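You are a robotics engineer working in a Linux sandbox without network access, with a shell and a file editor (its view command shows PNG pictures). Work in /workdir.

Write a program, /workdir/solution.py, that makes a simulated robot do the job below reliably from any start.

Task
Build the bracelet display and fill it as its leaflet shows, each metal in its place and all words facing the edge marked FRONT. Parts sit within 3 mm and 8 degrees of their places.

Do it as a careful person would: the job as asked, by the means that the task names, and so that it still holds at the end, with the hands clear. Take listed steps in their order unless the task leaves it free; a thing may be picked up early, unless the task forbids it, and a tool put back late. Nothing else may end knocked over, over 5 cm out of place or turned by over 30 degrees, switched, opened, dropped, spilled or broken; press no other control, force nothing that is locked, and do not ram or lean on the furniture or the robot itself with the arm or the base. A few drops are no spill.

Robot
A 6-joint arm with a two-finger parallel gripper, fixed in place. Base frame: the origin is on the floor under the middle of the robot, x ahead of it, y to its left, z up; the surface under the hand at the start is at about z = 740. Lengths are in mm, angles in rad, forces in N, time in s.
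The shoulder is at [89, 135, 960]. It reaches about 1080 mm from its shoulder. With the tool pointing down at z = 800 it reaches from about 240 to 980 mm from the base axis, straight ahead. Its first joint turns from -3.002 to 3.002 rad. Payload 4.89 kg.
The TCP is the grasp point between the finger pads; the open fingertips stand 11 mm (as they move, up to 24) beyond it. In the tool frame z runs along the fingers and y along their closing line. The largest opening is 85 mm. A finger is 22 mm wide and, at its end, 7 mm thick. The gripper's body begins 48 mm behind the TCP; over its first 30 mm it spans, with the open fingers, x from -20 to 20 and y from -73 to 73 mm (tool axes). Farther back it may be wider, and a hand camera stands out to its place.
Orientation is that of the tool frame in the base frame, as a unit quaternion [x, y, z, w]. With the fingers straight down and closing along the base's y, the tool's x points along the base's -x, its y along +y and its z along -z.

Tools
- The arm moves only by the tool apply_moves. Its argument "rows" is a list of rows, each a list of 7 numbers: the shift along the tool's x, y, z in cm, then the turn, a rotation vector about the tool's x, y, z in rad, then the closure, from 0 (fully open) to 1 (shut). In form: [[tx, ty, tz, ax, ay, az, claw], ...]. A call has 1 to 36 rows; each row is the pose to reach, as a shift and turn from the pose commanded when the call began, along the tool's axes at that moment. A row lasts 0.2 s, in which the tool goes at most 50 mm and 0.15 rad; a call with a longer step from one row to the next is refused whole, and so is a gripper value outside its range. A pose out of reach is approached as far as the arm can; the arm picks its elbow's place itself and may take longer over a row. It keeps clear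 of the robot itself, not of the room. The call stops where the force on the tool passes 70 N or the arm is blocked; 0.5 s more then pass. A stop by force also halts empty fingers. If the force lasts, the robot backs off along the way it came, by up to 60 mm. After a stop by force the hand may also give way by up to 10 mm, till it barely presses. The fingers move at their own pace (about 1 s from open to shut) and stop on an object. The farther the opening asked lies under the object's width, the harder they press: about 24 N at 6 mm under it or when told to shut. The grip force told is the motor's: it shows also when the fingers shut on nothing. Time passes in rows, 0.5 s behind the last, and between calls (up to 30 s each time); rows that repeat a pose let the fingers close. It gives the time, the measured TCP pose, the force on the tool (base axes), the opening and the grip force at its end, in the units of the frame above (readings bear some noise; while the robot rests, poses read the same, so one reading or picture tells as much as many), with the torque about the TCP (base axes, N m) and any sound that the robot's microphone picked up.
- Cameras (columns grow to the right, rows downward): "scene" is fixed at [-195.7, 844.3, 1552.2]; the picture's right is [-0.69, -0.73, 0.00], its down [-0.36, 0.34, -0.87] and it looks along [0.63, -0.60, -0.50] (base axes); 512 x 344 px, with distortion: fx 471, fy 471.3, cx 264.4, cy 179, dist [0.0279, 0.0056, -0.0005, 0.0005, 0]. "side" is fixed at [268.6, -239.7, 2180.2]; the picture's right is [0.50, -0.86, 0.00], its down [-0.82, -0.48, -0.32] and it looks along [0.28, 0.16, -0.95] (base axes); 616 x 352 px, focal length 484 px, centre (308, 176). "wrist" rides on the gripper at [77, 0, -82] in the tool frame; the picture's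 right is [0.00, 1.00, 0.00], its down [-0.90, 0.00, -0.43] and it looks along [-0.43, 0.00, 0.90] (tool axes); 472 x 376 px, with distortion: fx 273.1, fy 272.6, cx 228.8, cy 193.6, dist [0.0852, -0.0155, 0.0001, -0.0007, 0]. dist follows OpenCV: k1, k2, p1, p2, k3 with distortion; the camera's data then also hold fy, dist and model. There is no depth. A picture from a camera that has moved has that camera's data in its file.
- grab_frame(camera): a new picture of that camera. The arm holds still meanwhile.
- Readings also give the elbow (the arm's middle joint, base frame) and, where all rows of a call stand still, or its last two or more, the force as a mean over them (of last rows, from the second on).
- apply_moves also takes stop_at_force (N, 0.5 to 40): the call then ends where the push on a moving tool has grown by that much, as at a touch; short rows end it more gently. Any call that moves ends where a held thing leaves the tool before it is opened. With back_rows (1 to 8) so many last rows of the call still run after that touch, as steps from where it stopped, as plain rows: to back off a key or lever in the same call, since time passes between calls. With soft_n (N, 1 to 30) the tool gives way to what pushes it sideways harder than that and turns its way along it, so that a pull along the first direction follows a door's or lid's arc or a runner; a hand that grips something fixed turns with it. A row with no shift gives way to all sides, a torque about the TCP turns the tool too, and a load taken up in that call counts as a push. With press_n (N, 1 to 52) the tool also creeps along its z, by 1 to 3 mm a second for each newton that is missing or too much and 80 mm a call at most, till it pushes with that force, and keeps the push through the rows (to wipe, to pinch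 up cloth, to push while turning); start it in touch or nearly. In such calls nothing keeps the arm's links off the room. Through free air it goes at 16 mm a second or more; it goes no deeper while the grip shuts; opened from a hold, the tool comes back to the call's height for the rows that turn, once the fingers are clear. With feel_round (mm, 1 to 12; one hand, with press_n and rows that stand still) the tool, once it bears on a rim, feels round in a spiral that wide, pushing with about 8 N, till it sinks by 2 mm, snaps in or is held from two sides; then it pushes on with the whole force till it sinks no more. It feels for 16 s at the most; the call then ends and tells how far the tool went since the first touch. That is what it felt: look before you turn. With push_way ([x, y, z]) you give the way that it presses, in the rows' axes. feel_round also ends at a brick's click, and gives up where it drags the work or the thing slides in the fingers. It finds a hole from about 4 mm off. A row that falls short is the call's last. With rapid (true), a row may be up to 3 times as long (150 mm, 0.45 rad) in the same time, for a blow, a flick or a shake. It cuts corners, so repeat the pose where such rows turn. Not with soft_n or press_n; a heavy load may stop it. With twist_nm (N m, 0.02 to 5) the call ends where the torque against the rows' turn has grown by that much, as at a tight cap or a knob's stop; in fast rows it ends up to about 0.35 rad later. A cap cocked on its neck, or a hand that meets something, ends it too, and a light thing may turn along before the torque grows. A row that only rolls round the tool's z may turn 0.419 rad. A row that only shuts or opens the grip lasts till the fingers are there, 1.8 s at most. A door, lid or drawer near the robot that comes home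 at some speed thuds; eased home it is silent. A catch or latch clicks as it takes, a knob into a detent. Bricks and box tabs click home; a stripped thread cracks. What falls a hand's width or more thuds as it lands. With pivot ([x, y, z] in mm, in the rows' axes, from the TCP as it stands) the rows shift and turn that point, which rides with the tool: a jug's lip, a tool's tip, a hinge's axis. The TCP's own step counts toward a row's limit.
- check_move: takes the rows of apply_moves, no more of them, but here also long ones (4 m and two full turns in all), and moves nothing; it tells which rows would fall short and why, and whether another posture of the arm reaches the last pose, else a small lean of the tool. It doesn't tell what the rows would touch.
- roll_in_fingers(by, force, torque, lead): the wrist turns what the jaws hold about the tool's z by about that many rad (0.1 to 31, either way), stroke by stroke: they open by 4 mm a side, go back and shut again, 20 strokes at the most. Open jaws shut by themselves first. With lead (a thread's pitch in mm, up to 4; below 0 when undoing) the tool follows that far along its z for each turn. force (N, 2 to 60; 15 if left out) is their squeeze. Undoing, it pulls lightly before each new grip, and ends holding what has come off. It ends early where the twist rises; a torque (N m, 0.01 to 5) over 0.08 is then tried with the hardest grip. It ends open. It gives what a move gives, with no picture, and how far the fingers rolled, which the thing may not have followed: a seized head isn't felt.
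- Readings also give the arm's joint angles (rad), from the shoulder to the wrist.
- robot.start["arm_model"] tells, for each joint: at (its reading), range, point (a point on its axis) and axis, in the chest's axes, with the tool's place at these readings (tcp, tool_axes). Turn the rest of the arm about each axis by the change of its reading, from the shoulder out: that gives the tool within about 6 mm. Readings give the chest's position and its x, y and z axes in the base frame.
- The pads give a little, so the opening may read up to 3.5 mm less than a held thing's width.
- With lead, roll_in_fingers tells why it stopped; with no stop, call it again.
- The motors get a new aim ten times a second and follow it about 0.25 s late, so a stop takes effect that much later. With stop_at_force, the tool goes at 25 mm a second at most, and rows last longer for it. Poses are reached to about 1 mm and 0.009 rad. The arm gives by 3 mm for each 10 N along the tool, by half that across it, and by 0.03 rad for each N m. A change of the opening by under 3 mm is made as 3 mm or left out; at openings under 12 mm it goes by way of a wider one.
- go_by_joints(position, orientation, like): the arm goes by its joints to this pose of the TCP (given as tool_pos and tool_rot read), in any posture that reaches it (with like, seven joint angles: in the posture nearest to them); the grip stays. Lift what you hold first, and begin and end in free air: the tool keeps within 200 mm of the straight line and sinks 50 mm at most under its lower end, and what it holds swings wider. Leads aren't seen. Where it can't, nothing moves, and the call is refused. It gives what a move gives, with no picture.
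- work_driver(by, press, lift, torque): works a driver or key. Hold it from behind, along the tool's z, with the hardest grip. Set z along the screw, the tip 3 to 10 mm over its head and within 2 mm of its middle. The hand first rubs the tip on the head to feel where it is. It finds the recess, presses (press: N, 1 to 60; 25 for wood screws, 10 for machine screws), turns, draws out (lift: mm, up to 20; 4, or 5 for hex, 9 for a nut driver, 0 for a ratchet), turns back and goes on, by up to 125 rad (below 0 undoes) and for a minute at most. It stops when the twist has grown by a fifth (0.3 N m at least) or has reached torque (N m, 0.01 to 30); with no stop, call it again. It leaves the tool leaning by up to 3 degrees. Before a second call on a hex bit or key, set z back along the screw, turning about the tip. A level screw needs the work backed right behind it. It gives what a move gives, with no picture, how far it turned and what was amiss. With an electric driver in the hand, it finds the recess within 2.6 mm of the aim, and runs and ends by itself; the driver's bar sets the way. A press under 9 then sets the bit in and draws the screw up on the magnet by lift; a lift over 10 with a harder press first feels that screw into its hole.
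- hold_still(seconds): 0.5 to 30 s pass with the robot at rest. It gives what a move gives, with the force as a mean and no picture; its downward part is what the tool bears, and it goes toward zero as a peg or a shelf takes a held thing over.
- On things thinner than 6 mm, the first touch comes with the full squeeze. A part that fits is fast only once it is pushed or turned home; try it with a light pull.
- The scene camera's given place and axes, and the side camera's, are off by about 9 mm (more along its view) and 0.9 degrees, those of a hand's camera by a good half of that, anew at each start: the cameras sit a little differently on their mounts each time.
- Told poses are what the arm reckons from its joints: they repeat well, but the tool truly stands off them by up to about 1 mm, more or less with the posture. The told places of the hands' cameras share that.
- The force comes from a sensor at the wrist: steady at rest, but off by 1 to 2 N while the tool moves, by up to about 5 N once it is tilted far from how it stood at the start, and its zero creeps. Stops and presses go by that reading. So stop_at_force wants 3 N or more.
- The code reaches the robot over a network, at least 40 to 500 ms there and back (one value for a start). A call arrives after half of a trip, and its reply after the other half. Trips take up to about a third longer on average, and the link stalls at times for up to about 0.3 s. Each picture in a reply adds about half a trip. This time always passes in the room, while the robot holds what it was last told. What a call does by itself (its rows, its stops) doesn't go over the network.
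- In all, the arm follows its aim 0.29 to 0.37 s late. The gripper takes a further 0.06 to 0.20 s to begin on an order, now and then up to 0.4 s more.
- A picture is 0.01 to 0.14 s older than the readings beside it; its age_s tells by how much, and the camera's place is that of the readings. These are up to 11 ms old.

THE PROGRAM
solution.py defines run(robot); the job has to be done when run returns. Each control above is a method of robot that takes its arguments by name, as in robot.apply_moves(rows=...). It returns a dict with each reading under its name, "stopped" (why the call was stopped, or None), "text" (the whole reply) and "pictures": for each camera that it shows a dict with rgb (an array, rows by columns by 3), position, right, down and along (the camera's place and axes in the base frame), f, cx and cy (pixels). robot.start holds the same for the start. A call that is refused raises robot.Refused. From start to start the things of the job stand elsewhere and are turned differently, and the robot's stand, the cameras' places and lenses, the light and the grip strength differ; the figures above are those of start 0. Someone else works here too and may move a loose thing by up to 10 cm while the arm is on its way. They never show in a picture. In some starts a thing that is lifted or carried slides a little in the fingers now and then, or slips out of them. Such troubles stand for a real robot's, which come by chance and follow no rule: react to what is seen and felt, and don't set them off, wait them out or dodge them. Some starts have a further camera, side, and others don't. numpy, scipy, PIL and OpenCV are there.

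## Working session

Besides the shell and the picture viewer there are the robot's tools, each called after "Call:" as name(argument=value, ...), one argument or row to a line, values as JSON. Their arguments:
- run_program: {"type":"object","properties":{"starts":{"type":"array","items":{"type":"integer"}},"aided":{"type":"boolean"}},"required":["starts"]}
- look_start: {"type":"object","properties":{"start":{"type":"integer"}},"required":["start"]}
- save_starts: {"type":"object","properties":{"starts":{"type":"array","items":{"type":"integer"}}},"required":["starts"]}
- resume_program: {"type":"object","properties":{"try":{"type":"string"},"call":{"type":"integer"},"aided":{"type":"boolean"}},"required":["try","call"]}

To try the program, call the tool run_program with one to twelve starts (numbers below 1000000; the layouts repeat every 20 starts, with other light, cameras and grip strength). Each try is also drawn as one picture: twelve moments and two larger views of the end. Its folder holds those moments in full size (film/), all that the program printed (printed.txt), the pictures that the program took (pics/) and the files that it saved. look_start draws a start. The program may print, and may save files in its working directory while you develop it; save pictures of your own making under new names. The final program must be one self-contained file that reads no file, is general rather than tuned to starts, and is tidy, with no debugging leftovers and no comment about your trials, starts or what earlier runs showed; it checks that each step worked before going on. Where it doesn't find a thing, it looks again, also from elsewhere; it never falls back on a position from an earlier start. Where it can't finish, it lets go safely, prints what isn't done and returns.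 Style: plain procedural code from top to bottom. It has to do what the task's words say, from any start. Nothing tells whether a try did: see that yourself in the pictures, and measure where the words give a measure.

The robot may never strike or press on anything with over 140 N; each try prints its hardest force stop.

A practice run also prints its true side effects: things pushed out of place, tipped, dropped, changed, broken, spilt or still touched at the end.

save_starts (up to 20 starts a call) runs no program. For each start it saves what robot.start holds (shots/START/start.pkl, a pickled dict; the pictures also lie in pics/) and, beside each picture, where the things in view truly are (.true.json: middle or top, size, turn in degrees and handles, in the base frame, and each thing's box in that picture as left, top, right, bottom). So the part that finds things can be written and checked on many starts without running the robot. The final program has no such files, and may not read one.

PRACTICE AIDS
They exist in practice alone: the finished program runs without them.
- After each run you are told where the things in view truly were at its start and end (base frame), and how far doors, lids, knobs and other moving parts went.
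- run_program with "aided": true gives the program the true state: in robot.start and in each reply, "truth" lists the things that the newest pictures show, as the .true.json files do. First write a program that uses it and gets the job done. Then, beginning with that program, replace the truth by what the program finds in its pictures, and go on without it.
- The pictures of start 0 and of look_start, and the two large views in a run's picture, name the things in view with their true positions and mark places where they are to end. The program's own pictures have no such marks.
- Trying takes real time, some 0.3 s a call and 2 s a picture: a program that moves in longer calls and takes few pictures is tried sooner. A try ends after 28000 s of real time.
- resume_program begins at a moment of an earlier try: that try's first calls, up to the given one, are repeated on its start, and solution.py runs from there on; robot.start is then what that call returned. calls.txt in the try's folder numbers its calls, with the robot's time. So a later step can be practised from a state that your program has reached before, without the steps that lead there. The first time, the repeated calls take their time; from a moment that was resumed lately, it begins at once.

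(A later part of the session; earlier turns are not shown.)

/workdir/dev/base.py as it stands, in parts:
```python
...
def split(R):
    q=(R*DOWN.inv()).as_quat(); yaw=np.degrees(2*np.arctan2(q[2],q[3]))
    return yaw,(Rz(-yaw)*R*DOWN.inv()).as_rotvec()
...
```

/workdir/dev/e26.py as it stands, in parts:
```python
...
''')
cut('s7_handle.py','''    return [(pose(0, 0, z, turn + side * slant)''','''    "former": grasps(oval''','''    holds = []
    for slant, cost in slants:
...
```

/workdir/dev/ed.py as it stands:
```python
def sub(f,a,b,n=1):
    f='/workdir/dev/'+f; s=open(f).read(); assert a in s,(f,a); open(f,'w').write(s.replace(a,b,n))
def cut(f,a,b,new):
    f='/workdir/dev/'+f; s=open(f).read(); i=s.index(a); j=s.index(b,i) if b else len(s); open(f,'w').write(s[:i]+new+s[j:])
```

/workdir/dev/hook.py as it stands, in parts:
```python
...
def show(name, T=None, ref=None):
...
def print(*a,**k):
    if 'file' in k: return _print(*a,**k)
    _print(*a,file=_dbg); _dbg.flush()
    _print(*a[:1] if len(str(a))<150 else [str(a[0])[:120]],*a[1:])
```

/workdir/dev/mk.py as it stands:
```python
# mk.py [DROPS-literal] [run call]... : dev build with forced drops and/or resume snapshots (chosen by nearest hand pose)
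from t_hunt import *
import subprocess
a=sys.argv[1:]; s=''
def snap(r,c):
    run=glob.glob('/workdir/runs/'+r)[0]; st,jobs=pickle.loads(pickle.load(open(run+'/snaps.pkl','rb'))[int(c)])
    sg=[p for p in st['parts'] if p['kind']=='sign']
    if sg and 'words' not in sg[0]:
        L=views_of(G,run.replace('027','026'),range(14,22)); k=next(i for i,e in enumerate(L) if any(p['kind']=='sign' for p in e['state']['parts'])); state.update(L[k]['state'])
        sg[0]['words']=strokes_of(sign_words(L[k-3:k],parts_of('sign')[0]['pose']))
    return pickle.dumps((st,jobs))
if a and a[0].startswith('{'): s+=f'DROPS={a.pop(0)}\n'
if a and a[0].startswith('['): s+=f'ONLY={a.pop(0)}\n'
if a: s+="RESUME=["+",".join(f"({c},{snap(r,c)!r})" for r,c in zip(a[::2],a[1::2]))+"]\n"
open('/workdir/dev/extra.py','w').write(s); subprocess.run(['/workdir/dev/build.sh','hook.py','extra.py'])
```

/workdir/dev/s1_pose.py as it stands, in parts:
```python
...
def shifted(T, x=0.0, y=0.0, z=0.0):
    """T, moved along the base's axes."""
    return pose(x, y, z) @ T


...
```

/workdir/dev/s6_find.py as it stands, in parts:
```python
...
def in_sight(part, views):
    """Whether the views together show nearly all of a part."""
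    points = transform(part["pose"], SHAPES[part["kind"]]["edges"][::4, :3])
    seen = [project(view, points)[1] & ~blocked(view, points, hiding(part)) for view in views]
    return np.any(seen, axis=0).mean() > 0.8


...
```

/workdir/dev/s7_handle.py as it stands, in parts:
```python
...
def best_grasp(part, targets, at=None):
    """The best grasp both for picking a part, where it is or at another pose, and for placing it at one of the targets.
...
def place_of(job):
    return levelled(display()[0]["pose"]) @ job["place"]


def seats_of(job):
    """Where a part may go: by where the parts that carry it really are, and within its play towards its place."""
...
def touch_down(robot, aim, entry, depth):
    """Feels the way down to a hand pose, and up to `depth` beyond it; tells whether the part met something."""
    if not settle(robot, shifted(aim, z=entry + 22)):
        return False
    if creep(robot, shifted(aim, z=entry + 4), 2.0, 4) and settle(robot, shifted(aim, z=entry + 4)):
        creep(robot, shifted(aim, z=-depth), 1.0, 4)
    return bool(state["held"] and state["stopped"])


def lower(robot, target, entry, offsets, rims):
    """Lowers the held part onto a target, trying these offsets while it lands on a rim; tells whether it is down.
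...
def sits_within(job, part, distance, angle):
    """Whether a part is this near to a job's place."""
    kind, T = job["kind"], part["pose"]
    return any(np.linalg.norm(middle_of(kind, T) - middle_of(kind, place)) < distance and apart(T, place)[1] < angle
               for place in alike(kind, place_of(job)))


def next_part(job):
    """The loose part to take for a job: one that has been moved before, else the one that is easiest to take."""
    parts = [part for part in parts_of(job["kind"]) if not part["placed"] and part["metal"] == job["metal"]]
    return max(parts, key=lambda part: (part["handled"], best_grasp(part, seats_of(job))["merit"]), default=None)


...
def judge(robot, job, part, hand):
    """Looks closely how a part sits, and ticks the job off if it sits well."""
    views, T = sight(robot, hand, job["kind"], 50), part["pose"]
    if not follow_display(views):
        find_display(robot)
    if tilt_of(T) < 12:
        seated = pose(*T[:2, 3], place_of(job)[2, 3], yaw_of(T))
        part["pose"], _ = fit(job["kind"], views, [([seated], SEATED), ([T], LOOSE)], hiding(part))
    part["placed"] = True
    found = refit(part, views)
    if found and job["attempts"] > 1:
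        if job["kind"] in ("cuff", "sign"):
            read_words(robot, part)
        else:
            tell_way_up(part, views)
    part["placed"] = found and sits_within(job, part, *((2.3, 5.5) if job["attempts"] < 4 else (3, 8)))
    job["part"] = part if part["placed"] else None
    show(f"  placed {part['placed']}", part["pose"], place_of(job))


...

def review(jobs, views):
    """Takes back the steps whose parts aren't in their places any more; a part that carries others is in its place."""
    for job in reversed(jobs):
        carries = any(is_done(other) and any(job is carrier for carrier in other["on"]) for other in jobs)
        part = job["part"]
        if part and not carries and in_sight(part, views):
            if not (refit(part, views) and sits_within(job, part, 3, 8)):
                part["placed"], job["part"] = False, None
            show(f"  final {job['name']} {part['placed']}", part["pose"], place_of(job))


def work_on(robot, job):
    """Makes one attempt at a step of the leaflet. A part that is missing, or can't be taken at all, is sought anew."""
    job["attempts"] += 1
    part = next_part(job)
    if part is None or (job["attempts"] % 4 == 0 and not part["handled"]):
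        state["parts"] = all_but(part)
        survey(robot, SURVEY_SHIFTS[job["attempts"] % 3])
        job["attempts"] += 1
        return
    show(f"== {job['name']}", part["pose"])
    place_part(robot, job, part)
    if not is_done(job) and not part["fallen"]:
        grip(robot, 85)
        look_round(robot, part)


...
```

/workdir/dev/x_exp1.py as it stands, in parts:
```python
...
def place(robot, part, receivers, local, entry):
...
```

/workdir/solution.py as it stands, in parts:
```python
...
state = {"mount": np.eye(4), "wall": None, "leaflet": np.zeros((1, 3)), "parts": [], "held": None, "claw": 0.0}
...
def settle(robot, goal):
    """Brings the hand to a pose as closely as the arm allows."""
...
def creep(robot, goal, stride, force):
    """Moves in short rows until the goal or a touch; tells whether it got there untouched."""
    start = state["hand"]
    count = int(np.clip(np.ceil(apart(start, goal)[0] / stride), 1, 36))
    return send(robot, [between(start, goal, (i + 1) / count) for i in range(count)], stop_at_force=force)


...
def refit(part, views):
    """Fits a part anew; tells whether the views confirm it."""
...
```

```bash
cd /workdir/dev; cat s5_move.py; python3 t_et.py 2>&1 | tail -30
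```

```text
# ---------------------------------------------------------------- the arm's reach
# The hand frame is the tool frame turned upright: z up, y along the closing line, the camera at -x.

UPRIGHT = np.diag([-1.0, 1.0, -1.0, 1.0])
CAMERA_IN_HAND = np.array([-77.0, 0.0, 80.0])
SHOULDER = np.array([60.0, 0.0, 960.0])
ROLL_LIMIT = 168.0
JOINT_RADIUS = 68.0


def arm_of(hand):
    """The wrist's centre, the level axes of the arm's plane, and the way from the forearm to the wrist."""
    wrist = transform(hand, [0, 0, 242])
    x, y, _ = wrist - SHOULDER
    angle = np.arctan2(y, x) - np.arcsin(min(133 / np.hypot(x, y), 1))
    out, left = np.array([np.cos(angle), np.sin(angle), 0]), np.array([-np.sin(angle), np.cos(angle), 0])
    link = np.cross(left, hand[:3, 2])
    return wrist, out, left, link / np.linalg.norm(link)


def roll_of(hand):
    """How far the last joint is from the middle of its range."""
    link = arm_of(hand)[3]
    return -np.degrees(np.arctan2(link @ hand[:3, 1], link @ hand[:3, 0]))


def stretch(hand):
    """How far the pose lies beyond the arm's reach; below zero it is within."""
    wrist, out, _, link = arm_of(hand)
    way = wrist - 100 * link - SHOULDER
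    return np.hypot(way @ out, way[2]) - 812


def cramp(hand):
    """How far the pose lies too near the robot's base; below zero it is far enough."""
    return 295 - np.hypot(*(arm_of(hand)[0] - SHOULDER)[:2])


def hand_boxes(opening):
    """Boxes that hold the gripper and its camera, in the hand frame."""
    fingers = np.sort(gripper_boxes(opening) * [-1, 1, -1], axis=1)
    return np.concatenate([fingers, [[[-42, -45, 78], [42, 45, 200]], [[-102, -28, 62], [0, 28, 200]]]])


def joints_of(hand):
    """The middles of the wrist's housings and of the forearm's end."""
    wrist, _, left, link = arm_of(hand)
    return np.array([wrist, wrist - 100 * link, wrist - 100 * link - 127 * left])


def arm_room(hand, points):
    """The distance from the wrist and the forearm to these points and to the table."""
    joints = joints_of(hand)
    return min(cdist(joints, points).min(), joints[:, 2].min() - TABLE) - JOINT_RADIUS


def wall_room(hand, opening):
    """The distance from the hand, the wrist and the forearm to the wall."""
    if state["wall"] is None:
        return np.inf
    back = inverse(state["wall"])
    return min(transform(back, joints_of(hand))[:, 1].min() - JOINT_RADIUS,
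               transform(back @ hand, corners_of(hand_boxes(opening)))[:, 1].min())


def within_reach(hand):
    """The pose itself, or the nearest one that the arm can take and that keeps off the wall."""
    hand = shifted(hand, *transform(pose(yaw=bearing(arm_of(hand)[0] - SHOULDER)), [max(cramp(hand), 0), 0, 0]))
    roll = roll_of(hand)
    hand = hand @ pose(yaw=np.clip(roll, -ROLL_LIMIT, ROLL_LIMIT) - roll)
    while wall_room(hand, state["opening"]) < 20:
        hand = shifted(hand, *(4 * state["wall"][:3, 1]))
    while stretch(hand) > 0:
        hand = shifted(hand, *(-4 * arm_of(hand)[1]))
    return hand


def between(start, end, share):
    """A pose on the straight way, turned so that the last joint stays in its range."""
    leans = [to_step(inverse(levelled(T)) @ T) for T in (start, end)]
    lean = from_step(leans[0] + share * (leans[1] - leans[0]))
    place = start[:3, 3] + share * (end[:3, 3] - start[:3, 3])
    about = roll_of(end) - roll_of(start) + wrap(bearing(arm_of(end)[1]) - bearing(arm_of(start)[1]))
    turn = about + wrap(yaw_of(end) - yaw_of(start) - about)
    return pose(*place, yaw_of(start) + share * turn) @ lean


# ---------------------------------------------------------------- keeping clear

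def all_but(*parts):
    return [other for other in state["parts"] if not any(other is part for part in parts)]


def obstacles(*left_out):
    """Points on everything known that stands on the table."""
    clouds = [transform(part["pose"], SHAPES[part["kind"]]["points"]) for part in all_but(state["held"], *left_out)]
    return np.vstack([state["leaflet"], *clouds])


def room_round(T, boxes, points, upward=1.0):
    """How far the boxes at pose T, and the space over them, are from the points and the table.

    Distances up and down count `upward` times.
    """
    local = transform(inverse(T), points)
    corners = corners_of(boxes)
    near = ((local > corners.min(0) - 50) & (local < corners.max(0) + [50, 50, np.inf])).all(1)
    local = local[near][:, None, :]
    outside = np.maximum((boxes[:, 0] - local) * [1, 1, upward], (local - boxes[:, 1]) * [1, 1, 0]).clip(0)
    over_table = upward * (transform(T, corners)[:, 2].min() - TABLE)
    return min(np.linalg.norm(outside, axis=-1).min(initial=50.0), over_table)


def clearance(hand, points):
    """How much room the hand, the space between its fingers, and what it holds have at a pose."""
    boxes = hand_boxes(state["opening"])
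    boxes[:, :, 1] = np.abs(boxes[:, :, 1]).max(1, keepdims=True) * [-1, 1]
    room = min(room_round(hand, boxes, points), arm_room(hand, points))
    if state["held"]:
        frame = levelled(hand)
        held = transform(inverse(frame) @ hand @ state["in_hand"], SHAPES[state["held"]["kind"]]["points"])
        room = min(room, room_round(frame, np.array([[held.min(0), held.max(0)]]), points))
    return room


def lift_needed(hand, room, points):
    """How far a pose has to be raised to have this much room."""
    low, high = 0.0, 0.0 if clearance(hand, points) >= room else max(TABLE + 390 - hand[2, 3], 0)
    while high - low > 3:
        middle = (low + high) / 2
        low, high = (low, middle) if clearance(shifted(hand, z=middle), points) >= room else (middle, high)
    return high


def raised(hand, room):
    hand = within_reach(hand)
    return within_reach(shifted(hand, z=lift_needed(hand, room, obstacles())))


# ---------------------------------------------------------------- moving

def note(reply):
    """Keeps the readings of a reply."""
    tool = np.eye(4)
    tool[:3, :3] = Rotation.from_quat(reply["tool_rot"]).as_matrix()
    tool[:3, 3] = reply["tool_pos"]
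    state.update(hand=tool @ UPRIGHT, opening=reply["grip_width"], stopped=reply["stopped"])


def send(robot, poses, **options):
    """Drives the hand through these poses, one row each; tells whether nothing stopped it."""
    back = inverse(state["hand"] @ UPRIGHT)
    steps = [to_step(back @ T @ UPRIGHT) for T in poses]
    rows = [[*map(float, step[:3] / 10), *map(float, step[3:]), state["claw"]] for step in steps]
    try:
        note(robot.apply_moves(rows=rows, **options))
    except robot.Refused as refusal:
        print(f"A move was refused: {refusal}")
        state["stopped"] = None
        return False
    part = state["held"]
    if part:
        part["pose"] = part["last_held"] = state["hand"] @ state["in_hand"]
        if state["opening"] < 0.6 * state["width"] or "left the tool" in str(state["stopped"]):
            print(f"The {part['kind']} slipped out of the fingers.")
            part["fallen"], state["held"] = True, None
            return False
    return not state["stopped"]


def rows_between(start, end, pace):
    """How many rows the way between two poses takes at full pace."""
    return max(apart(start, end)[0] / pace, 8 * apart(start, between(start, end, 1 / 8))[1] / 6.0, 0.01)


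def follow(robot, path, pace):
    """Moves the hand along a path, starting and ending gently; tells whether nothing stopped it."""
    path = [state["hand"], *path]
    marks = np.cumsum([0, *(rows_between(start, end, pace) for start, end in zip(path, path[1:]))])
    count = int(np.ceil(1.6 * marks[-1]))
    shares = 0.5 - 0.5 * np.cos(np.pi * np.arange(1, count + 1) / count)
    places = np.interp(shares * marks[-1], marks, np.arange(len(path))).clip(0, len(path) - 1.000001)
    poses = [between(path[int(place)], path[int(place) + 1], place % 1) for place in places]
    return all(send(robot, poses[first:first + 36]) for first in range(0, count, 36))


def move(robot, goal, pace=30.0):
    return follow(robot, [goal], pace)


def settle(robot, goal):
    """Brings the hand to a pose as closely as the arm allows."""
    for _ in range(3):
        if not move(robot, goal, 15.0):
            return False
        miss = to_step(inverse(goal) @ state["hand"])
        if np.hypot(miss[0], miss[1]) < 0.3 and np.abs(miss[3:]).max() < 0.003:
            break
    return True


def creep(robot, goal, stride, force):
    """Moves in short rows until the goal or a touch; tells whether it got there untouched."""
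    start = state["hand"]
    count = int(np.clip(np.ceil(apart(start, goal)[0] / stride), 1, 36))
    return send(robot, [between(start, goal, (i + 1) / count) for i in range(count)], stop_at_force=force)


def travel(robot, goal):
    """Takes the hand to a pose, over whatever stands in the way but no higher than that asks for."""
    start, points = state["hand"], obstacles()
    shares = np.linspace(0, 1, int(rows_between(start, goal, 20.0)) + 2)
    room = 20.0 if len(shares) > 8 else min(20.0, clearance(start, points) - 1, clearance(goal, points) - 1)
    path = [within_reach(between(start, goal, share)) for share in shares]
    needs = np.array([T[2, 3] + lift_needed(T, room, points) for T in path])
    steps = np.abs(np.arange(len(path))[:, None] - np.arange(len(path)))
    heights = (needs - 20.0 * (steps - 1).clip(0)).max(1) if len(path) > 8 else np.full(len(path), needs.max())
    heights = np.minimum(np.maximum.accumulate(heights), np.maximum.accumulate(heights[::-1])[::-1])
    path = [within_reach(shifted(T, z=height - T[2, 3])) for T, height in zip(path, heights)]
    if max(apart(T, between(start, goal, share))[0] for T, share in zip(path, shares)) < 1:
        return move(robot, goal)
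    return move(robot, path[0]) and follow(robot, path[1:], 35.0) and move(robot, goal)


def grip(robot, opening):
    state["claw"] = float(np.clip(1 - opening / 85.3, 0, 1))
    send(robot, [state["hand"]])


# ---------------------------------------------------------------- looking

def look(robot):
    """A new view from the wrist camera."""
    view = make_view(robot.grab_frame(camera="wrist")["pictures"]["wrist"], np.eye(4), state["opening"])
    view["tool"] = view["told"] @ state["tool_in_camera"]
    state["hand"] = view["tool"] @ UPRIGHT
    if state["held"]:
        view["held"] = [(SHAPES[state["held"]["kind"]], state["hand"] @ state["in_hand"])]
    return view


def view_from(robot, hand):
    travel(robot, hand)
    return look(robot)


def viewpoint(target, yaw, distance, lean):
    """The hand pose from which the camera has a point in clear view at this distance."""
    hand = pose(yaw=yaw, pitch=-lean)
    sight = hand[:3, :3] @ pose(pitch=-14)[:3, :3] @ [0, 0, -distance]
    return raised(shifted(hand, *(target - sight - transform(hand, CAMERA_IN_HAND))), 40)


def views_round(robot, centre, spots):
    """Views of spots round a point, each as (away from the robot, to its left, turn, distance, lean)."""
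    frame = pose(*centre[:2], max(centre[2], TABLE + PLINTH_HEIGHT), bearing(centre))
    return [view_from(robot, viewpoint(transform(frame, [x, y, 0]), yaw_of(frame) + turn, distance, lean))
            for x, y, turn, distance, lean in spots]
44 190 copper left upper step     h 9.4 off [-0.3  0.7] yaw 0 F [-1. -0.  1.] hand -50 room 8.0 open 54.9
46 303 aluminium middle upper ste h 9.9 off [-0.2 -0.1] yaw -0 F [ 0. -0. -1.] hand 51 room 8.7 open 55.3
46 314 brass middle lower step    h 10.0 off [-3.8  1.8] yaw 0 F [ 0. -1.  0.] hand -51 room 1.9 open 53.2
52 190 copper left upper step     h 9.2 off [-1.   0.6] yaw 0 F [-0. -1.  0.] hand -49 room 7.9 open 55.2
54 147 aluminium middle upper ste h 9.1 off [ 0.2 -0.1] yaw -0 F [-1. -1. -0.] hand -55 room 7.6 open 55.9
56 215 copper left upper step     h 10.8 off [-0.3 -0.4] yaw -0 F [ 1. -0.  1.] hand -53 room 6.0 open 56.4
57 157 brass middle lower step    h 10.5 off [-1.3 -0.7] yaw -0 F [-0.  1.  1.] hand -132 room 5.7 open 55.1
57 190 copper left upper step     h 10.5 off [-0.5 -0.6] yaw -0 F [-1.  1.  1.] hand -55 room 5.1 open 55.9
57 209 copper left upper step     h 10.0 off [-0.5  0.1] yaw 0 F [-0.  2.  0.] hand -50 room 7.3 open 55.1
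59 219 brass middle lower step    h 11.0 off [-0.3 -0.1] yaw 0 F [-1.  1.  2.] hand 53 room 6.9 open 56.0
59 230 brass right upper step     h 10.8 off [-0.3  0.9] yaw 0 F [-1.  1.  2.] hand -127 room 5.2 open 56.0
60 228 copper left upper step     h 9.8 off [-0.2 -0.4] yaw 0 F [-1. -0.  0.] hand -53 room 6.4 open 55.9
61 177 brass right upper step     h 10.0 off [0.2 0. ] yaw -0 F [0. 1. 1.] hand -130 room 7.1 open 55.2
66 166 brass middle lower step    h 10.2 off [ 0.2 -0.9] yaw -0 F [ 1. -0.  1.] hand -55 room 5.2 open 56.3
108
[[-0.8 -0.8 -1.1 -1.2 -0.7  1.3]
 [-0.  -0.1 -0.1  0.2  0.8  2.9]
 [ 0.9  0.8  1.3  1.5  2.   4.5]]
```

```bash
cd /workdir/dev; cat s2_shape.py; ls ../runs | tail -40; df -h /workdir | tail -1
```

```text
# ---------------------------------------------------------------- shapes
# A shape holds points on a part's edges, boxes that fill the part, and points to keep clear of.
# An edge point is a row of: place, direction, the two faces' normals, the two faces' extents.

def edge(start, end, normal_a, normal_b, across_a, across_b, spacing):
    start, end = np.array(start, float), np.array(end, float)
    length = np.linalg.norm(end - start)
    count = max(2, int(length / spacing + 0.47))
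    margin = min(1.5 / length, 0.3)
    places = start + np.linspace(margin, 1 - margin, count)[:, None] * (end - start)
    rest = np.r_[(end - start) / length, normal_a, normal_b, across_a, across_b]
    return np.c_[places, np.tile(rest, (count, 1))]


def box_edges(low, high, spacing):
    corners, axes, rows = np.array([low, high], float), np.eye(3), []
    size = corners[1] - corners[0]
    for along, a, b in ((0, 1, 2), (1, 0, 2), (2, 0, 1)):
        for i in (0, 1):
            for j in (0, 1):
                start = axes[along] * corners[0] + axes[a] * corners[i] + axes[b] * corners[j]
                normal_a, normal_b = axes[a] * (2 * i - 1), axes[b] * (2 * j - 1)
                rows.append(edge(start, start + axes[along] * size, normal_a, normal_b,
                                 -normal_b * size[b], -normal_a * size[a], spacing))
    return np.vstack(rows)


def hole_edges(x, y, z, half_x, half_y, depth, spacing):
    """The rim of a rectangular hole in a top face."""
    centre, rows = np.array([x, y, z], float), []
    for out, along in (([half_x, 0, 0], [0, half_y, 0]), ([0, half_y, 0], [half_x, 0, 0])):
        for side in (np.array(out, float), -np.array(out, float)):
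            normal = -side / np.linalg.norm(side)
            rows.append(edge(centre + side - along, centre + side + along, [0, 0, 1], normal,
                             -20 * normal, [0, 0, -depth], spacing))
    return np.vstack(rows)


def oval_edges(a, b, z, angles, faces):
    """Points on an oval. `faces` holds two normals and two extents as (outward, upward) pairs."""
    c, s, zero = np.cos(np.radians(angles)), np.sin(np.radians(angles)), np.zeros(len(angles))
    out = np.c_[b * c, a * s, zero] / np.hypot(b * c, a * s)[:, None]
    vectors = [out * outward + [0, 0, upward] for outward, upward in faces]
    return np.hstack([np.c_[a * c, b * s, zero + z], np.cross([0, 0, 1], out)] + vectors)


def patch(x_range, y_range, z, spacing):
    """A level grid of points."""
    x, y = np.meshgrid(*(np.linspace(low, high, int((high - low) / spacing) + 2) for low, high in (x_range, y_range)))
    return np.c_[x.ravel(), y.ravel(), np.full(x.size, z)]


def corners_of(boxes):
    return np.vstack([boxes[:, [i, j, k], [0, 1, 2]] for i in (0, 1) for j in (0, 1) for k in (0, 1)])


def make_shape(edges, boxes, tops=(), crease=1.0):
    """`tops` are points on wide faces; `crease` tells how well an edge shows where both its faces are in sight."""
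    edges, boxes = np.vstack(edges), np.array(boxes, float).reshape(-1, 2, 3)
    points = np.vstack([edges[::2, :3], corners_of(boxes), *tops])
    return {"edges": edges, "boxes": boxes, "points": points, "crease": crease}


def plate_edges(outline, half, spacing):
    """The edges of a plate across x whose outline, as (y, z) pairs, runs anticlockwise."""
    corners = np.array([[0, y, z] for y, z in outline], float)
    ways = np.roll(corners, -1, 0) - corners
    normals = np.cross(ways, [1, 0, 0]) / np.linalg.norm(ways, axis=1)[:, None]
    across, rows = np.array([half, 0, 0]), []
    for i, corner in enumerate(corners):
        for side in (across, -across):
            rows.append(edge(corner + side, corner + side + ways[i], side / half, normals[i],
                             -12 * normals[i], -2 * side, spacing))
        rows.append(edge(corner - across, corner + across, normals[i - 1], normals[i],
                         -ways[i - 1], ways[i], spacing / 4))
    return np.vstack(rows)


def plinth_shape():
    body = [-134.8, -94.8, 0], [134.8, 94.8, 17.8]
    slots = [hole_edges(x, 0, 17.8, 5.8, 40.9, 13, 3.0) for x in (-SIDE_X, SIDE_X)]
    return make_shape([box_edges(*body, 6.0), *slots], [body], [patch((-135, 135), (-95, 95), PLINTH_HEIGHT, 8)])


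def board_shape():
    body = [-135, -140, 0], [135, 140, 7.3]
    return make_shape([box_edges(*body, 8.0)], [body], [patch((-135, 135), (-140, 140), BOARD_HEIGHT, 8)])


def tray_shape():
    """A board with two rails for the steps, two holders for the sign and a block with two slots for the sides."""
    blocks = [([-60, 69, 8], [60, 140, 24])]
    for way in (1, -1):
        blocks += [([86 * way - 4, -135, 8], [86 * way + 4, -4, 18]), ([70 * way - 8, 20, 8], [70 * way + 8, 50, 25])]
    board, tops = board_shape(), [patch(*np.transpose([low, high])[:2], high[2], 8) for low, high in blocks]
    edges = [box_edges(*block, 6.0) for block in blocks]
    slots = [hole_edges(0, y, 24, 40.7, 5.6, 13, 2.0) for y in TRAY_SLOT_Y]
    return make_shape([board["edges"], *edges, *slots], [], [board["points"], *tops])


def side_shape():
    """Its origin is in the middle of the shoulder that rests on the plinth; its forked post is towards +y."""
    def tab(y, z):
        return [(y + 10, z), (y + 10, z + 7.2), (y + 9.5, z + 7.7), (y - 9.5, z + 7.7), (y - 10, z + 7.2), (y - 10, z)]
    outline = [(-87.5, 0), (87.5, 0), (87.5, 115), (76.8, 115), (76.8, 97), (72.2, 97), (72.2, 115), (61.5, 115),
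               (61.5, 62.2), *tab(22.5, 62.2), (-8.35, 62.2), (-8.35, 25.9), *tab(-57.5, 25.9), (-87.5, 25.9)]
    blocks = [(-87.5, 87.5, 25.9), (-8.35, 87.5, 62.2), (61.5, 87.5, 97), (61.5, 72.2, 115), (76.8, 87.5, 115),
              (-67.5, -47.5, 33.1), (12.5, 32.5, 69.4)]
    boxes = [([-4.96, front, 0], [4.96, back, height]) for front, back, height in blocks]
    return make_shape([plate_edges(outline, 4.96, 3.5)], [*boxes, ([-5, -40, -13], [5, 40, 0])])


def pegs_shape():
    pegs = [([x - 8.1, -3.65, STEP_THICKNESS], [x + 8.1, 3.65, 16]) for x in PEG_X]
    return make_shape([box_edges(*peg, 1.5) for peg in pegs], pegs)


def step_shape():
    plank, pegs = ([-127.9, -26.95, 0], [127.9, 26.95, STEP_THICKNESS]), pegs_shape()
    holes = [hole_edges(x, 0, STEP_THICKNESS, 5.95, 10.75, 9, 2.0) for x in (-SIDE_X, SIDE_X)]
    return make_shape([box_edges(*plank, 5.0), *holes, pegs["edges"]], [plank, *pegs["boxes"]],
                      [patch((-120, 120), (-19, 19), STEP_THICKNESS, 8)])


def sign_shape():
    """Its words are on the face towards -y."""
    body = [-127.9, -1.92, 0], [127.9, 1.92, 44.2]
    return make_shape([box_edges(*body, 3.0)], [body])


def former_shape():
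    angles, bevel = np.arange(0, 360, 4.0), (0.87, 0.49)
    rims = [oval_edges(27.4, 20.1, 0.3, angles, [(1, 0), (0, -1), (0, 22), (-20, 0)]),
            oval_edges(27.4, 20.1, 21.3, angles, [(1, 0), bevel, (0, -22), (-10, 18)]),
            oval_edges(24.75, 17.45, 26, angles, [(0, 1), bevel, (-20, 0), (10, -18)])]
    for place, along, out in oval_edges(27.4, 20.1, 0, angles[::3], [(1, 0)]).reshape(-1, 3, 3):
        normals = out + 0.12 * along, out - 0.12 * along
        rims.append(edge(place, place + [0, 0, 21.3], *normals, -20 * out, -20 * out, 4.0))
    boxes = [([-x, -y, 0], [x, y, 24]) for x, y in ((25.5, 6), (19, 14), (9, 18.5))]
    return make_shape(rims, boxes, [patch((-16, 16), (-9, 9), 26, 10)], crease=0.08)


def socket_shape():
    """The hole in a former's underside."""
    return make_shape([hole_edges(0, 0, 0, 8.8, 4.35, 8, 1.0) * np.tile([1, 1, -1], 6)], [])


def cuff_shape():
    """Its gap is towards +y, its words are towards -y."""
    angles, rims = np.linspace(125, 415, 60), []
    for a, b, outward in ((30.7, 23.2, 1), (28.83, 21.33, -1)):
        rims.append(oval_edges(a, b, 15, angles, [(0, 1), (outward, 0), (-20 * outward, 0), (0, -15)]))
        rims.append(oval_edges(a, b, 0, angles[::2], [(0, -1), (outward, 0), (-20 * outward, 0), (0, 15)]))
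    for angle, way in ((123, 1), (57, -1)):
        place, along, out = oval_edges(29.77, 22.27, 15, np.array([angle]), [(1, 0)]).reshape(3, 3)
        along = way * along
        rims.append(edge(place - out, place + out, [0, 0, 1], -along, 20 * along, [0, 0, -15], 0.7))
        for side in (out, -out):
            rims.append(edge(place + side, place + side - [0, 0, 15], side, -along, 20 * along, -2 * side, 2.5))
    return make_shape(rims, [])


SHAPES = {"plinth": plinth_shape(), "board": board_shape(), "tray": tray_shape(), "side": side_shape(),
          "pegs": pegs_shape(), "step": step_shape(), "sign": sign_shape(), "former": former_shape(),
          "socket": socket_shape(), "cuff": cuff_shape()}

033_start17
034_start12
035_start37
035_start38
035_start39
035_start40
035_start45
035_start49
036_start41
036_start42
036_start43
036_start44
036_start46
036_start47
036_start48
036_start58
037_start50
037_start51
037_start52
037_start53
037_start54
037_start55
037_start56
037_start57
037_start59
037_start60
037_start61
037_start66
038_start20
038_start62
038_start63
038_start64
038_start65
038_start67
038_start68
038_start69
038_start70
038_start71
038_start72
038_start78
/dev/vda        252G   47G   35G  58% /
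```

```bash
cd /workdir/dev; ls ../runs/038_start70 ../runs/037_start57; python3 chk38.py; cat > t_off.py <<'E'
import glob,re,numpy as np,collections,sys
D=collections.defaultdict(list)
for run in sorted(glob.glob('/workdir/runs/'+(sys.argv[1] if len(sys.argv)>1 else '03[67]*'))):
    job='';P={};F={}
    for l in open(run+'/dbg.txt'):
        if '==' in l: job=re.sub(r' -?\d.*','',l.split('== ')[1].strip())
        n=[float(x) for x in re.findall(r'-?\d+\.\d+',l)]
        if 'placed True' in l: P[job]=n[-6:-2]
        if ' final ' in l and 'True' in l: F[l.split('final ')[1].split(' True')[0]]=n[-6:-2]
    for k in P: D[k,'p'].append(P[k])
    for k in F:
        if 'cuff' in k or 'sign' in k: D[k,'f'].append(F[k])
np.set_printoptions(suppress=True,precision=1)
for k,v in sorted(D.items()):
    v=np.array(v); print(k[0].replace('cuff on the ','').replace('former of the','f')[:30].ljust(30),k[1],len(v),'mean',v.mean(0),'sd',v.std(0),'max %.1f'%np.hypot(v[:,0],v[:,1]).max())
E
python3 t_off.py
```

```text
../runs/037_start57:
calls.txt
dbg.txt
film
film.png
log00.pkl
log01.pkl
log02.pkl
log03.pkl
log04.pkl
log05.pkl
pics
printed.txt
snaps.pkl
solution.py
state.pkl
trace.txt

../runs/038_start70:
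calls.txt
film
film.png
pics
printed.txt
solution.py
20 max 1.3 mm F [-1.1  0.6  0. ] max 1 deg steps [array([-0.7,  0. ]), array([-1.1, -0.4])]
62 max 1.8 mm B [ 1.4 -1.   0. ] max 3 deg steps [array([0.8, 0.8]), array([1. , 0.1])]
63 max 2.8 mm A [2.7 0.9 0. ] max 1 deg steps [array([1.3, 0.5]), array([1.5, 0.1])]
64 max 2.0 mm A [ 1.5 -1.3  0. ] max 3 deg steps [array([0.8, 0.1]), array([ 0.8, -0.5])]
65 max 1.4 mm C [-1.3 -0.5  0. ] max 2 deg steps [array([-0.6,  0.2]), array([0.1, 0.2])]
67 max 1.4 mm C [-1.  -1.1  0. ] max 2 deg steps [array([-0.3,  0.8]), array([0.4, 0.9])]
68 max 1.7 mm A [-0.7 -1.6  0. ] max 2 deg steps [array([0. , 0.1]), array([-0.7,  0.2])]
69 max 1.9 mm A [1.8 0.6 0. ] max 1 deg steps [array([0. , 0.3]), array([ 0.7, -0.1])]
70 max 3.2 mm C [-2.3  2.2  0. ] max 4 deg steps [array([-1.6,  0.2]), array([-2.3,  0.3])]
71 max 1.7 mm S [ 0.3 -1.7  0. ] max 1 deg steps [array([-0.1, -0.6]), array([-0.1,  0.2])]
72 max 1.4 mm A [-1.4 -0.2  0. ] max 1 deg steps [array([-0.2,  0.5]), array([-0.1,  0.1])]
78 max 2.0 mm A [ 0.2 -2.   0. ] max 2 deg steps [array([-0.1, -0. ]), array([ 0.3, -0.5])]
aluminium left f lower step    f 20 mean [0.1 0.2 0.4 0.3] sd [0.6 0.5 0.5 0.9] max 1.8
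aluminium left f lower step    p 20 mean [ 0.1 -0.   0.5  0.3] sd [0.6 0.5 0.5 1. ] max 1.8
aluminium middle f upper step  f 20 mean [0.1 0.4 0.4 0.4] sd [0.5 0.6 0.5 1.4] max 1.5
aluminium middle f upper step  p 20 mean [0.2 0.4 0.3 0.2] sd [0.5 0.6 0.4 1.4] max 1.3
brass middle f lower step      f 20 mean [0.  0.4 0.6 0.2] sd [0.5 0.7 0.5 1.4] max 1.5
brass middle f lower step      p 20 mean [0.  0.2 0.4 0.3] sd [0.5 0.6 0.4 1.6] max 1.4
brass right f upper step       f 20 mean [-0.1  0.2  0.3  0.4] sd [0.6 0.6 0.4 1.6] max 1.8
brass right f upper step       p 20 mean [-0.1  0.2  0.3  0.1] sd [0.4 0.6 0.5 1.5] max 1.9
copper left f upper step       f 19 mean [-0.   0.5  0.4 -1.2] sd [0.6 0.6 0.5 1.2] max 2.0
copper left f upper step       p 20 mean [-0.1  0.5  0.4 -1. ] sd [0.7 0.6 0.6 1.5] max 2.0
copper right f lower step      f 19 mean [-0.1  0.1  0.4 -0.3] sd [0.5 0.4 0.4 1.4] max 1.4
copper right f lower step      p 20 mean [-0.1  0.1  0.4 -0.3] sd [0.6 0.4 0.4 1.3] max 1.6
left f lower step              p 20 mean [ 0.   0.2 -0.1  0.2] sd [0.6 0.5 0.3 0.4] max 1.2
left f upper step              p 20 mean [ 0.2  0.3 -0.2  0.2] sd [0.7 0.5 0.4 0.5] max 2.2
left side                      p 20 mean [-0.1 -0.2 -0.3  0.1] sd [0.5 0.4 0.2 0.2] max 1.0
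lower step                     p 20 mean [ 0.1  0.3 -0.1  0.2] sd [0.5 0.4 0.2 0.2] max 1.2
middle f lower step            p 20 mean [ 0.1  0.2 -0.2  0.3] sd [0.5 0.2 0.3 0.4] max 1.1
middle f upper step            p 20 mean [ 0.1  0.4 -0.3  0.2] sd [0.5 0.5 0.3 0.5] max 1.9
right f lower step             p 20 mean [ 0.1  0.3 -0.2  0.2] sd [0.5 0.3 0.3 0.4] max 1.1
right f upper step             p 20 mean [-0.   0.2 -0.2 -0.2] sd [0.5 0.6 0.4 0.6] max 1.6
right side                     p 20 mean [ 0.2 -0.  -0.3 -0. ] sd [0.4 0.6 0.2 0.2] max 1.1
sign                           f 20 mean [-0.   0.2 -0.3  0. ] sd [0.4 0.5 0.4 0.2] max 1.3
sign                           p 20 mean [-0.   0.4 -0.1  0. ] sd [0.4 0.5 0.4 0.2] max 1.7
upper step                     p 20 mean [ 0.   0.3 -0.3  0.1] sd [0.5 0.4 0.3 0.2] max 1.3
```

```bash
cd /workdir/dev; cat > e27.py <<'E'
from ed import *
f='s7_handle.py'
sub(f,'''tells whether the part met something."""
    if not settle(robot, shifted(aim, z=entry + 22)):''','''tells whether the part met something.

    A part that snags when it is far on its way in is pushed on a little harder.
    """
    if not settle(robot, shifted(aim, z=entry + 22)):''')
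sub(f,'''        creep(robot, shifted(aim, z=-depth), 1.0, 4)
''','''        creep(robot, shifted(aim, z=-depth), 1.0, 4)
        if state["held"] and state["stopped"] and 4 < (state["hand"] - aim)[2, 3] < entry - 10:
            show("  snag", state["hand"], aim)
            creep(robot, shifted(aim, z=-depth), 1.0, 8)
''')
sub(f,'''def next_part(job):
    """The loose part to take for a job: one that has been moved before, else the one that is easiest to take."""
''','''def sits_well(job, part):
    """Whether a part is in a job's place; with a margin, unless several attempts haven't brought that about."""
    return sits_within(job, part, *((2.3, 5.5) if job["attempts"] < 4 else (3, 8)))


def next_part(job):
    """The loose part to take for a job: one at its place, else one that has been moved, else the easiest to take."""
    def merit(part):
        return sits_within(job, part, 30, 181), part["handled"], best_grasp(part, seats_of(job))["merit"]
''')
sub(f,'''    return max(parts, key=lambda part: (part["handled"], best_grasp(part, seats_of(job))["merit"]), default=None)''','''    return max(parts, key=merit, default=None)''')
sub(f,'''found and sits_within(job, part, *((2.3, 5.5) if job["attempts"] < 4 else (3, 8)))
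    job["part"]''','''found and sits_well(job, part)
    job["part"]''')
sub(f,'refit(part, views) and sits_within(job, part, 3, 8)','refit(part, views) and sits_well(job, part)')
E
python3 e27.py && python3 mk.py && diff old/final1/s7_handle.py s7_handle.py; cat rep.py ev.sh; grep -n "def apart" -A6 s1_pose.py
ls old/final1
```

```text
2084 ../solution.py
292c292,295
<     """Feels the way down to a hand pose, and up to `depth` beyond it; tells whether the part met something."""
---
>     """Feels the way down to a hand pose, and up to `depth` beyond it; tells whether the part met something.
> 
>     A part that snags when it is far on its way in is pushed on a little harder.
>     """
296a300,302
>         if state["held"] and state["stopped"] and 4 < (state["hand"] - aim)[2, 3] < entry - 10:
>             show("  snag", state["hand"], aim)
>             creep(robot, shifted(aim, z=-depth), 1.0, 8)
458a465,469
> def sits_well(job, part):
>     """Whether a part is in a job's place; with a margin, unless several attempts haven't brought that about."""
>     return sits_within(job, part, *((2.3, 5.5) if job["attempts"] < 4 else (3, 8)))
> 
> 
460c471,473
<     """The loose part to take for a job: one that has been moved before, else the one that is easiest to take."""
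---
>     """The loose part to take for a job: one at its place, else one that has been moved, else the easiest to take."""
>     def merit(part):
>         return sits_within(job, part, 30, 181), part["handled"], best_grasp(part, seats_of(job))["merit"]
462c475
<     return max(parts, key=lambda part: (part["handled"], best_grasp(part, seats_of(job))["merit"]), default=None)
---
>     return max(parts, key=merit, default=None)
498c511
<     part["placed"] = found and sits_within(job, part, *((2.3, 5.5) if job["attempts"] < 4 else (3, 8)))
---
>     part["placed"] = found and sits_well(job, part)
532c545
<             if not (refit(part, views) and sits_within(job, part, 3, 8)):
---
>             if not (refit(part, views) and sits_well(job, part)):
# rep.py runs : short report of the debug logs
import sys,glob,re
for run in sum((sorted(glob.glob('/workdir/runs/'+r),key=lambda x:(x[:17],int(x.split('start')[1].split('_')[0]))) for r in sys.argv[1:]),[]):
    L=open(run+'/dbg.txt').read().splitlines(); o=[]; job=''; seen={}; F={}
    for l in L:
        t=l.split('] ',1)[-1].strip(); i=l.split(']')[0][1:] if l.startswith('[') else ''
        n=[float(x) for x in re.findall(r'-?\d+\.\d+',t)]
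        if t.startswith('=='):
            job=re.sub(r' -?\d.*','',t[3:]).replace(' of the','').replace(' on the','').replace(' step','').replace(' former',' f'); seen[job]=seen.get(job,0)+1
        elif t.startswith(('missed','hunt','The ','placed False','STOP','TEST','truth','A move')) and 'built' not in t: o.append(f'{i} {job}: {t[:130]}')
        elif t.startswith('down') and (abs(n[-4])>2.5 or 'False' in t): o.append(f'{i} {job}: {t[:80]}')
        elif t.startswith('hold') and (max(map(abs,n[-6:-3]))>2 or max(map(abs,n[-3:]))>4.5 or n[0]<.2): o.append(f'{i} {job}: {t}')
        elif t.startswith('final') and 'False' in t: o.append(f'{i} {t}')
        elif t.startswith('display') and (n[0]<.28 or max(map(abs,n[1:3]))>2): o.append(f'{i} {job}: {t}')
        if t.startswith('placed True'): F[job]=n
        if t.startswith('final') and 'True' in t: F[t.split('True')[0]]=n
    F=list(F.values())
    print(run[14:],L[-2][:40],L[-1],'| max mm %.1f deg %.1f'%(max([sum(x*x for x in f[:3])**.5 for f in F]+[0]),max([max(map(abs,f[3:])) for f in F]+[0])),'| retries',{k:v for k,v in seen.items() if v>1})
    for x in o[:int(__import__('os').environ.get('N',14))]: print('    ',x)
#!/bin/bash
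# ev.sh RUN [from-pattern] : event lines of a run
grep -E '==|slipped|way up|missed|placed|hunt [0-9]|down|grasp|STOP|TEST|tray|refused|Error|twisted' /workdir/runs/$1*/dbg.txt | sed -n "/${2:-.}/,\$p" | sed -e "s/ on the//; s/ former of the//; s/stopped in row//" | cut -c1-100 | head -${N:-50}
56:def apart(A, B):
57-    """Distance and angle between two poses."""
58-    step = to_step(inverse(A) @ B)
59-    return np.linalg.norm(step[:3]), np.degrees(np.linalg.norm(step[3:]))
60-
s0_head.py
s1_pose.py
s2_shape.py
s3_vision.py
s4_fit.py
s5_move.py
s6_find.py
s7_handle.py
solution.py
```

```bash
cd /workdir/dev; cat > e28.py <<'E'
from ed import *
cut('s7_handle.py','def review(','def work_on(','''def review(jobs, views):
    """Takes back the steps whose parts don't sit well any more; a part that carries others is in its place."""
    carriers = []
    for job in filter(is_done, reversed(jobs)):
        part, found = job["part"], True
        if in_sight(part, views) and not any(job is carrier for carrier in carriers):
            found = refit(part, views)
            if not (found and sits_well(job, part)):
                part["placed"], job["part"] = False, None
            show(f"  final {job['name']} {part['placed']}", part["pose"], place_of(job))
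        if found and sits_within(job, part, 4, 10):
            carriers += job["on"]


''')
E
python3 e28.py && python3 mk.py; grep -n "def follow_display" -A22 s6_find.py
```

```text
2087 ../solution.py
492:def follow_display(views, guesses=()):
493-    """Moves the plinth and all that is on it to where the views show them; tells whether they do."""
494-    parts, found = display(), []
495-    for guess in [parts[0]["pose"], *guesses]:
496-        jump = guess @ inverse(parts[0]["pose"])
497-        bodies = [(shape, jump @ T) for shape, T in bodies_of(parts)]
498-        motion = fit_motion(bodies, views, guess, LYING, hiding(*parts)) @ jump
499-        others = [(shape, motion @ T) for shape, T in bodies_of(parts)] + hiding(*parts)
500-        found.append(([agreement(part["kind"], views, motion @ part["pose"], others) for part in parts], motion))
501-    scores, motion = max(found, key=lambda pair: sum(pair[0]))
502-    show(f"  display {max(scores):.2f}", motion @ parts[0]["pose"], parts[0]["pose"])
503-    if max(scores) > 0.29:
504-        for part in parts:
505-            part["pose"] = motion @ part["pose"]
506-    return max(scores) > 0.29
507-
508-
509-def find_display(robot):
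510-    """Looks for the display from higher up, in case it has been moved."""
511-    plinth = display()[0]["pose"]
512-    views = views_near(robot, plinth[:3, 3], "plinth", 50)
513-    nearby = [plinth @ pose(x, y, 0, yaw) for x, y, yaw in product((-12, 0, 12), (-12, 0, 12), (-5, 0, 5))]
514-    afar = [min(T, T @ pose(yaw=180), key=lambda turned: apart(plinth, turned)[1])
```

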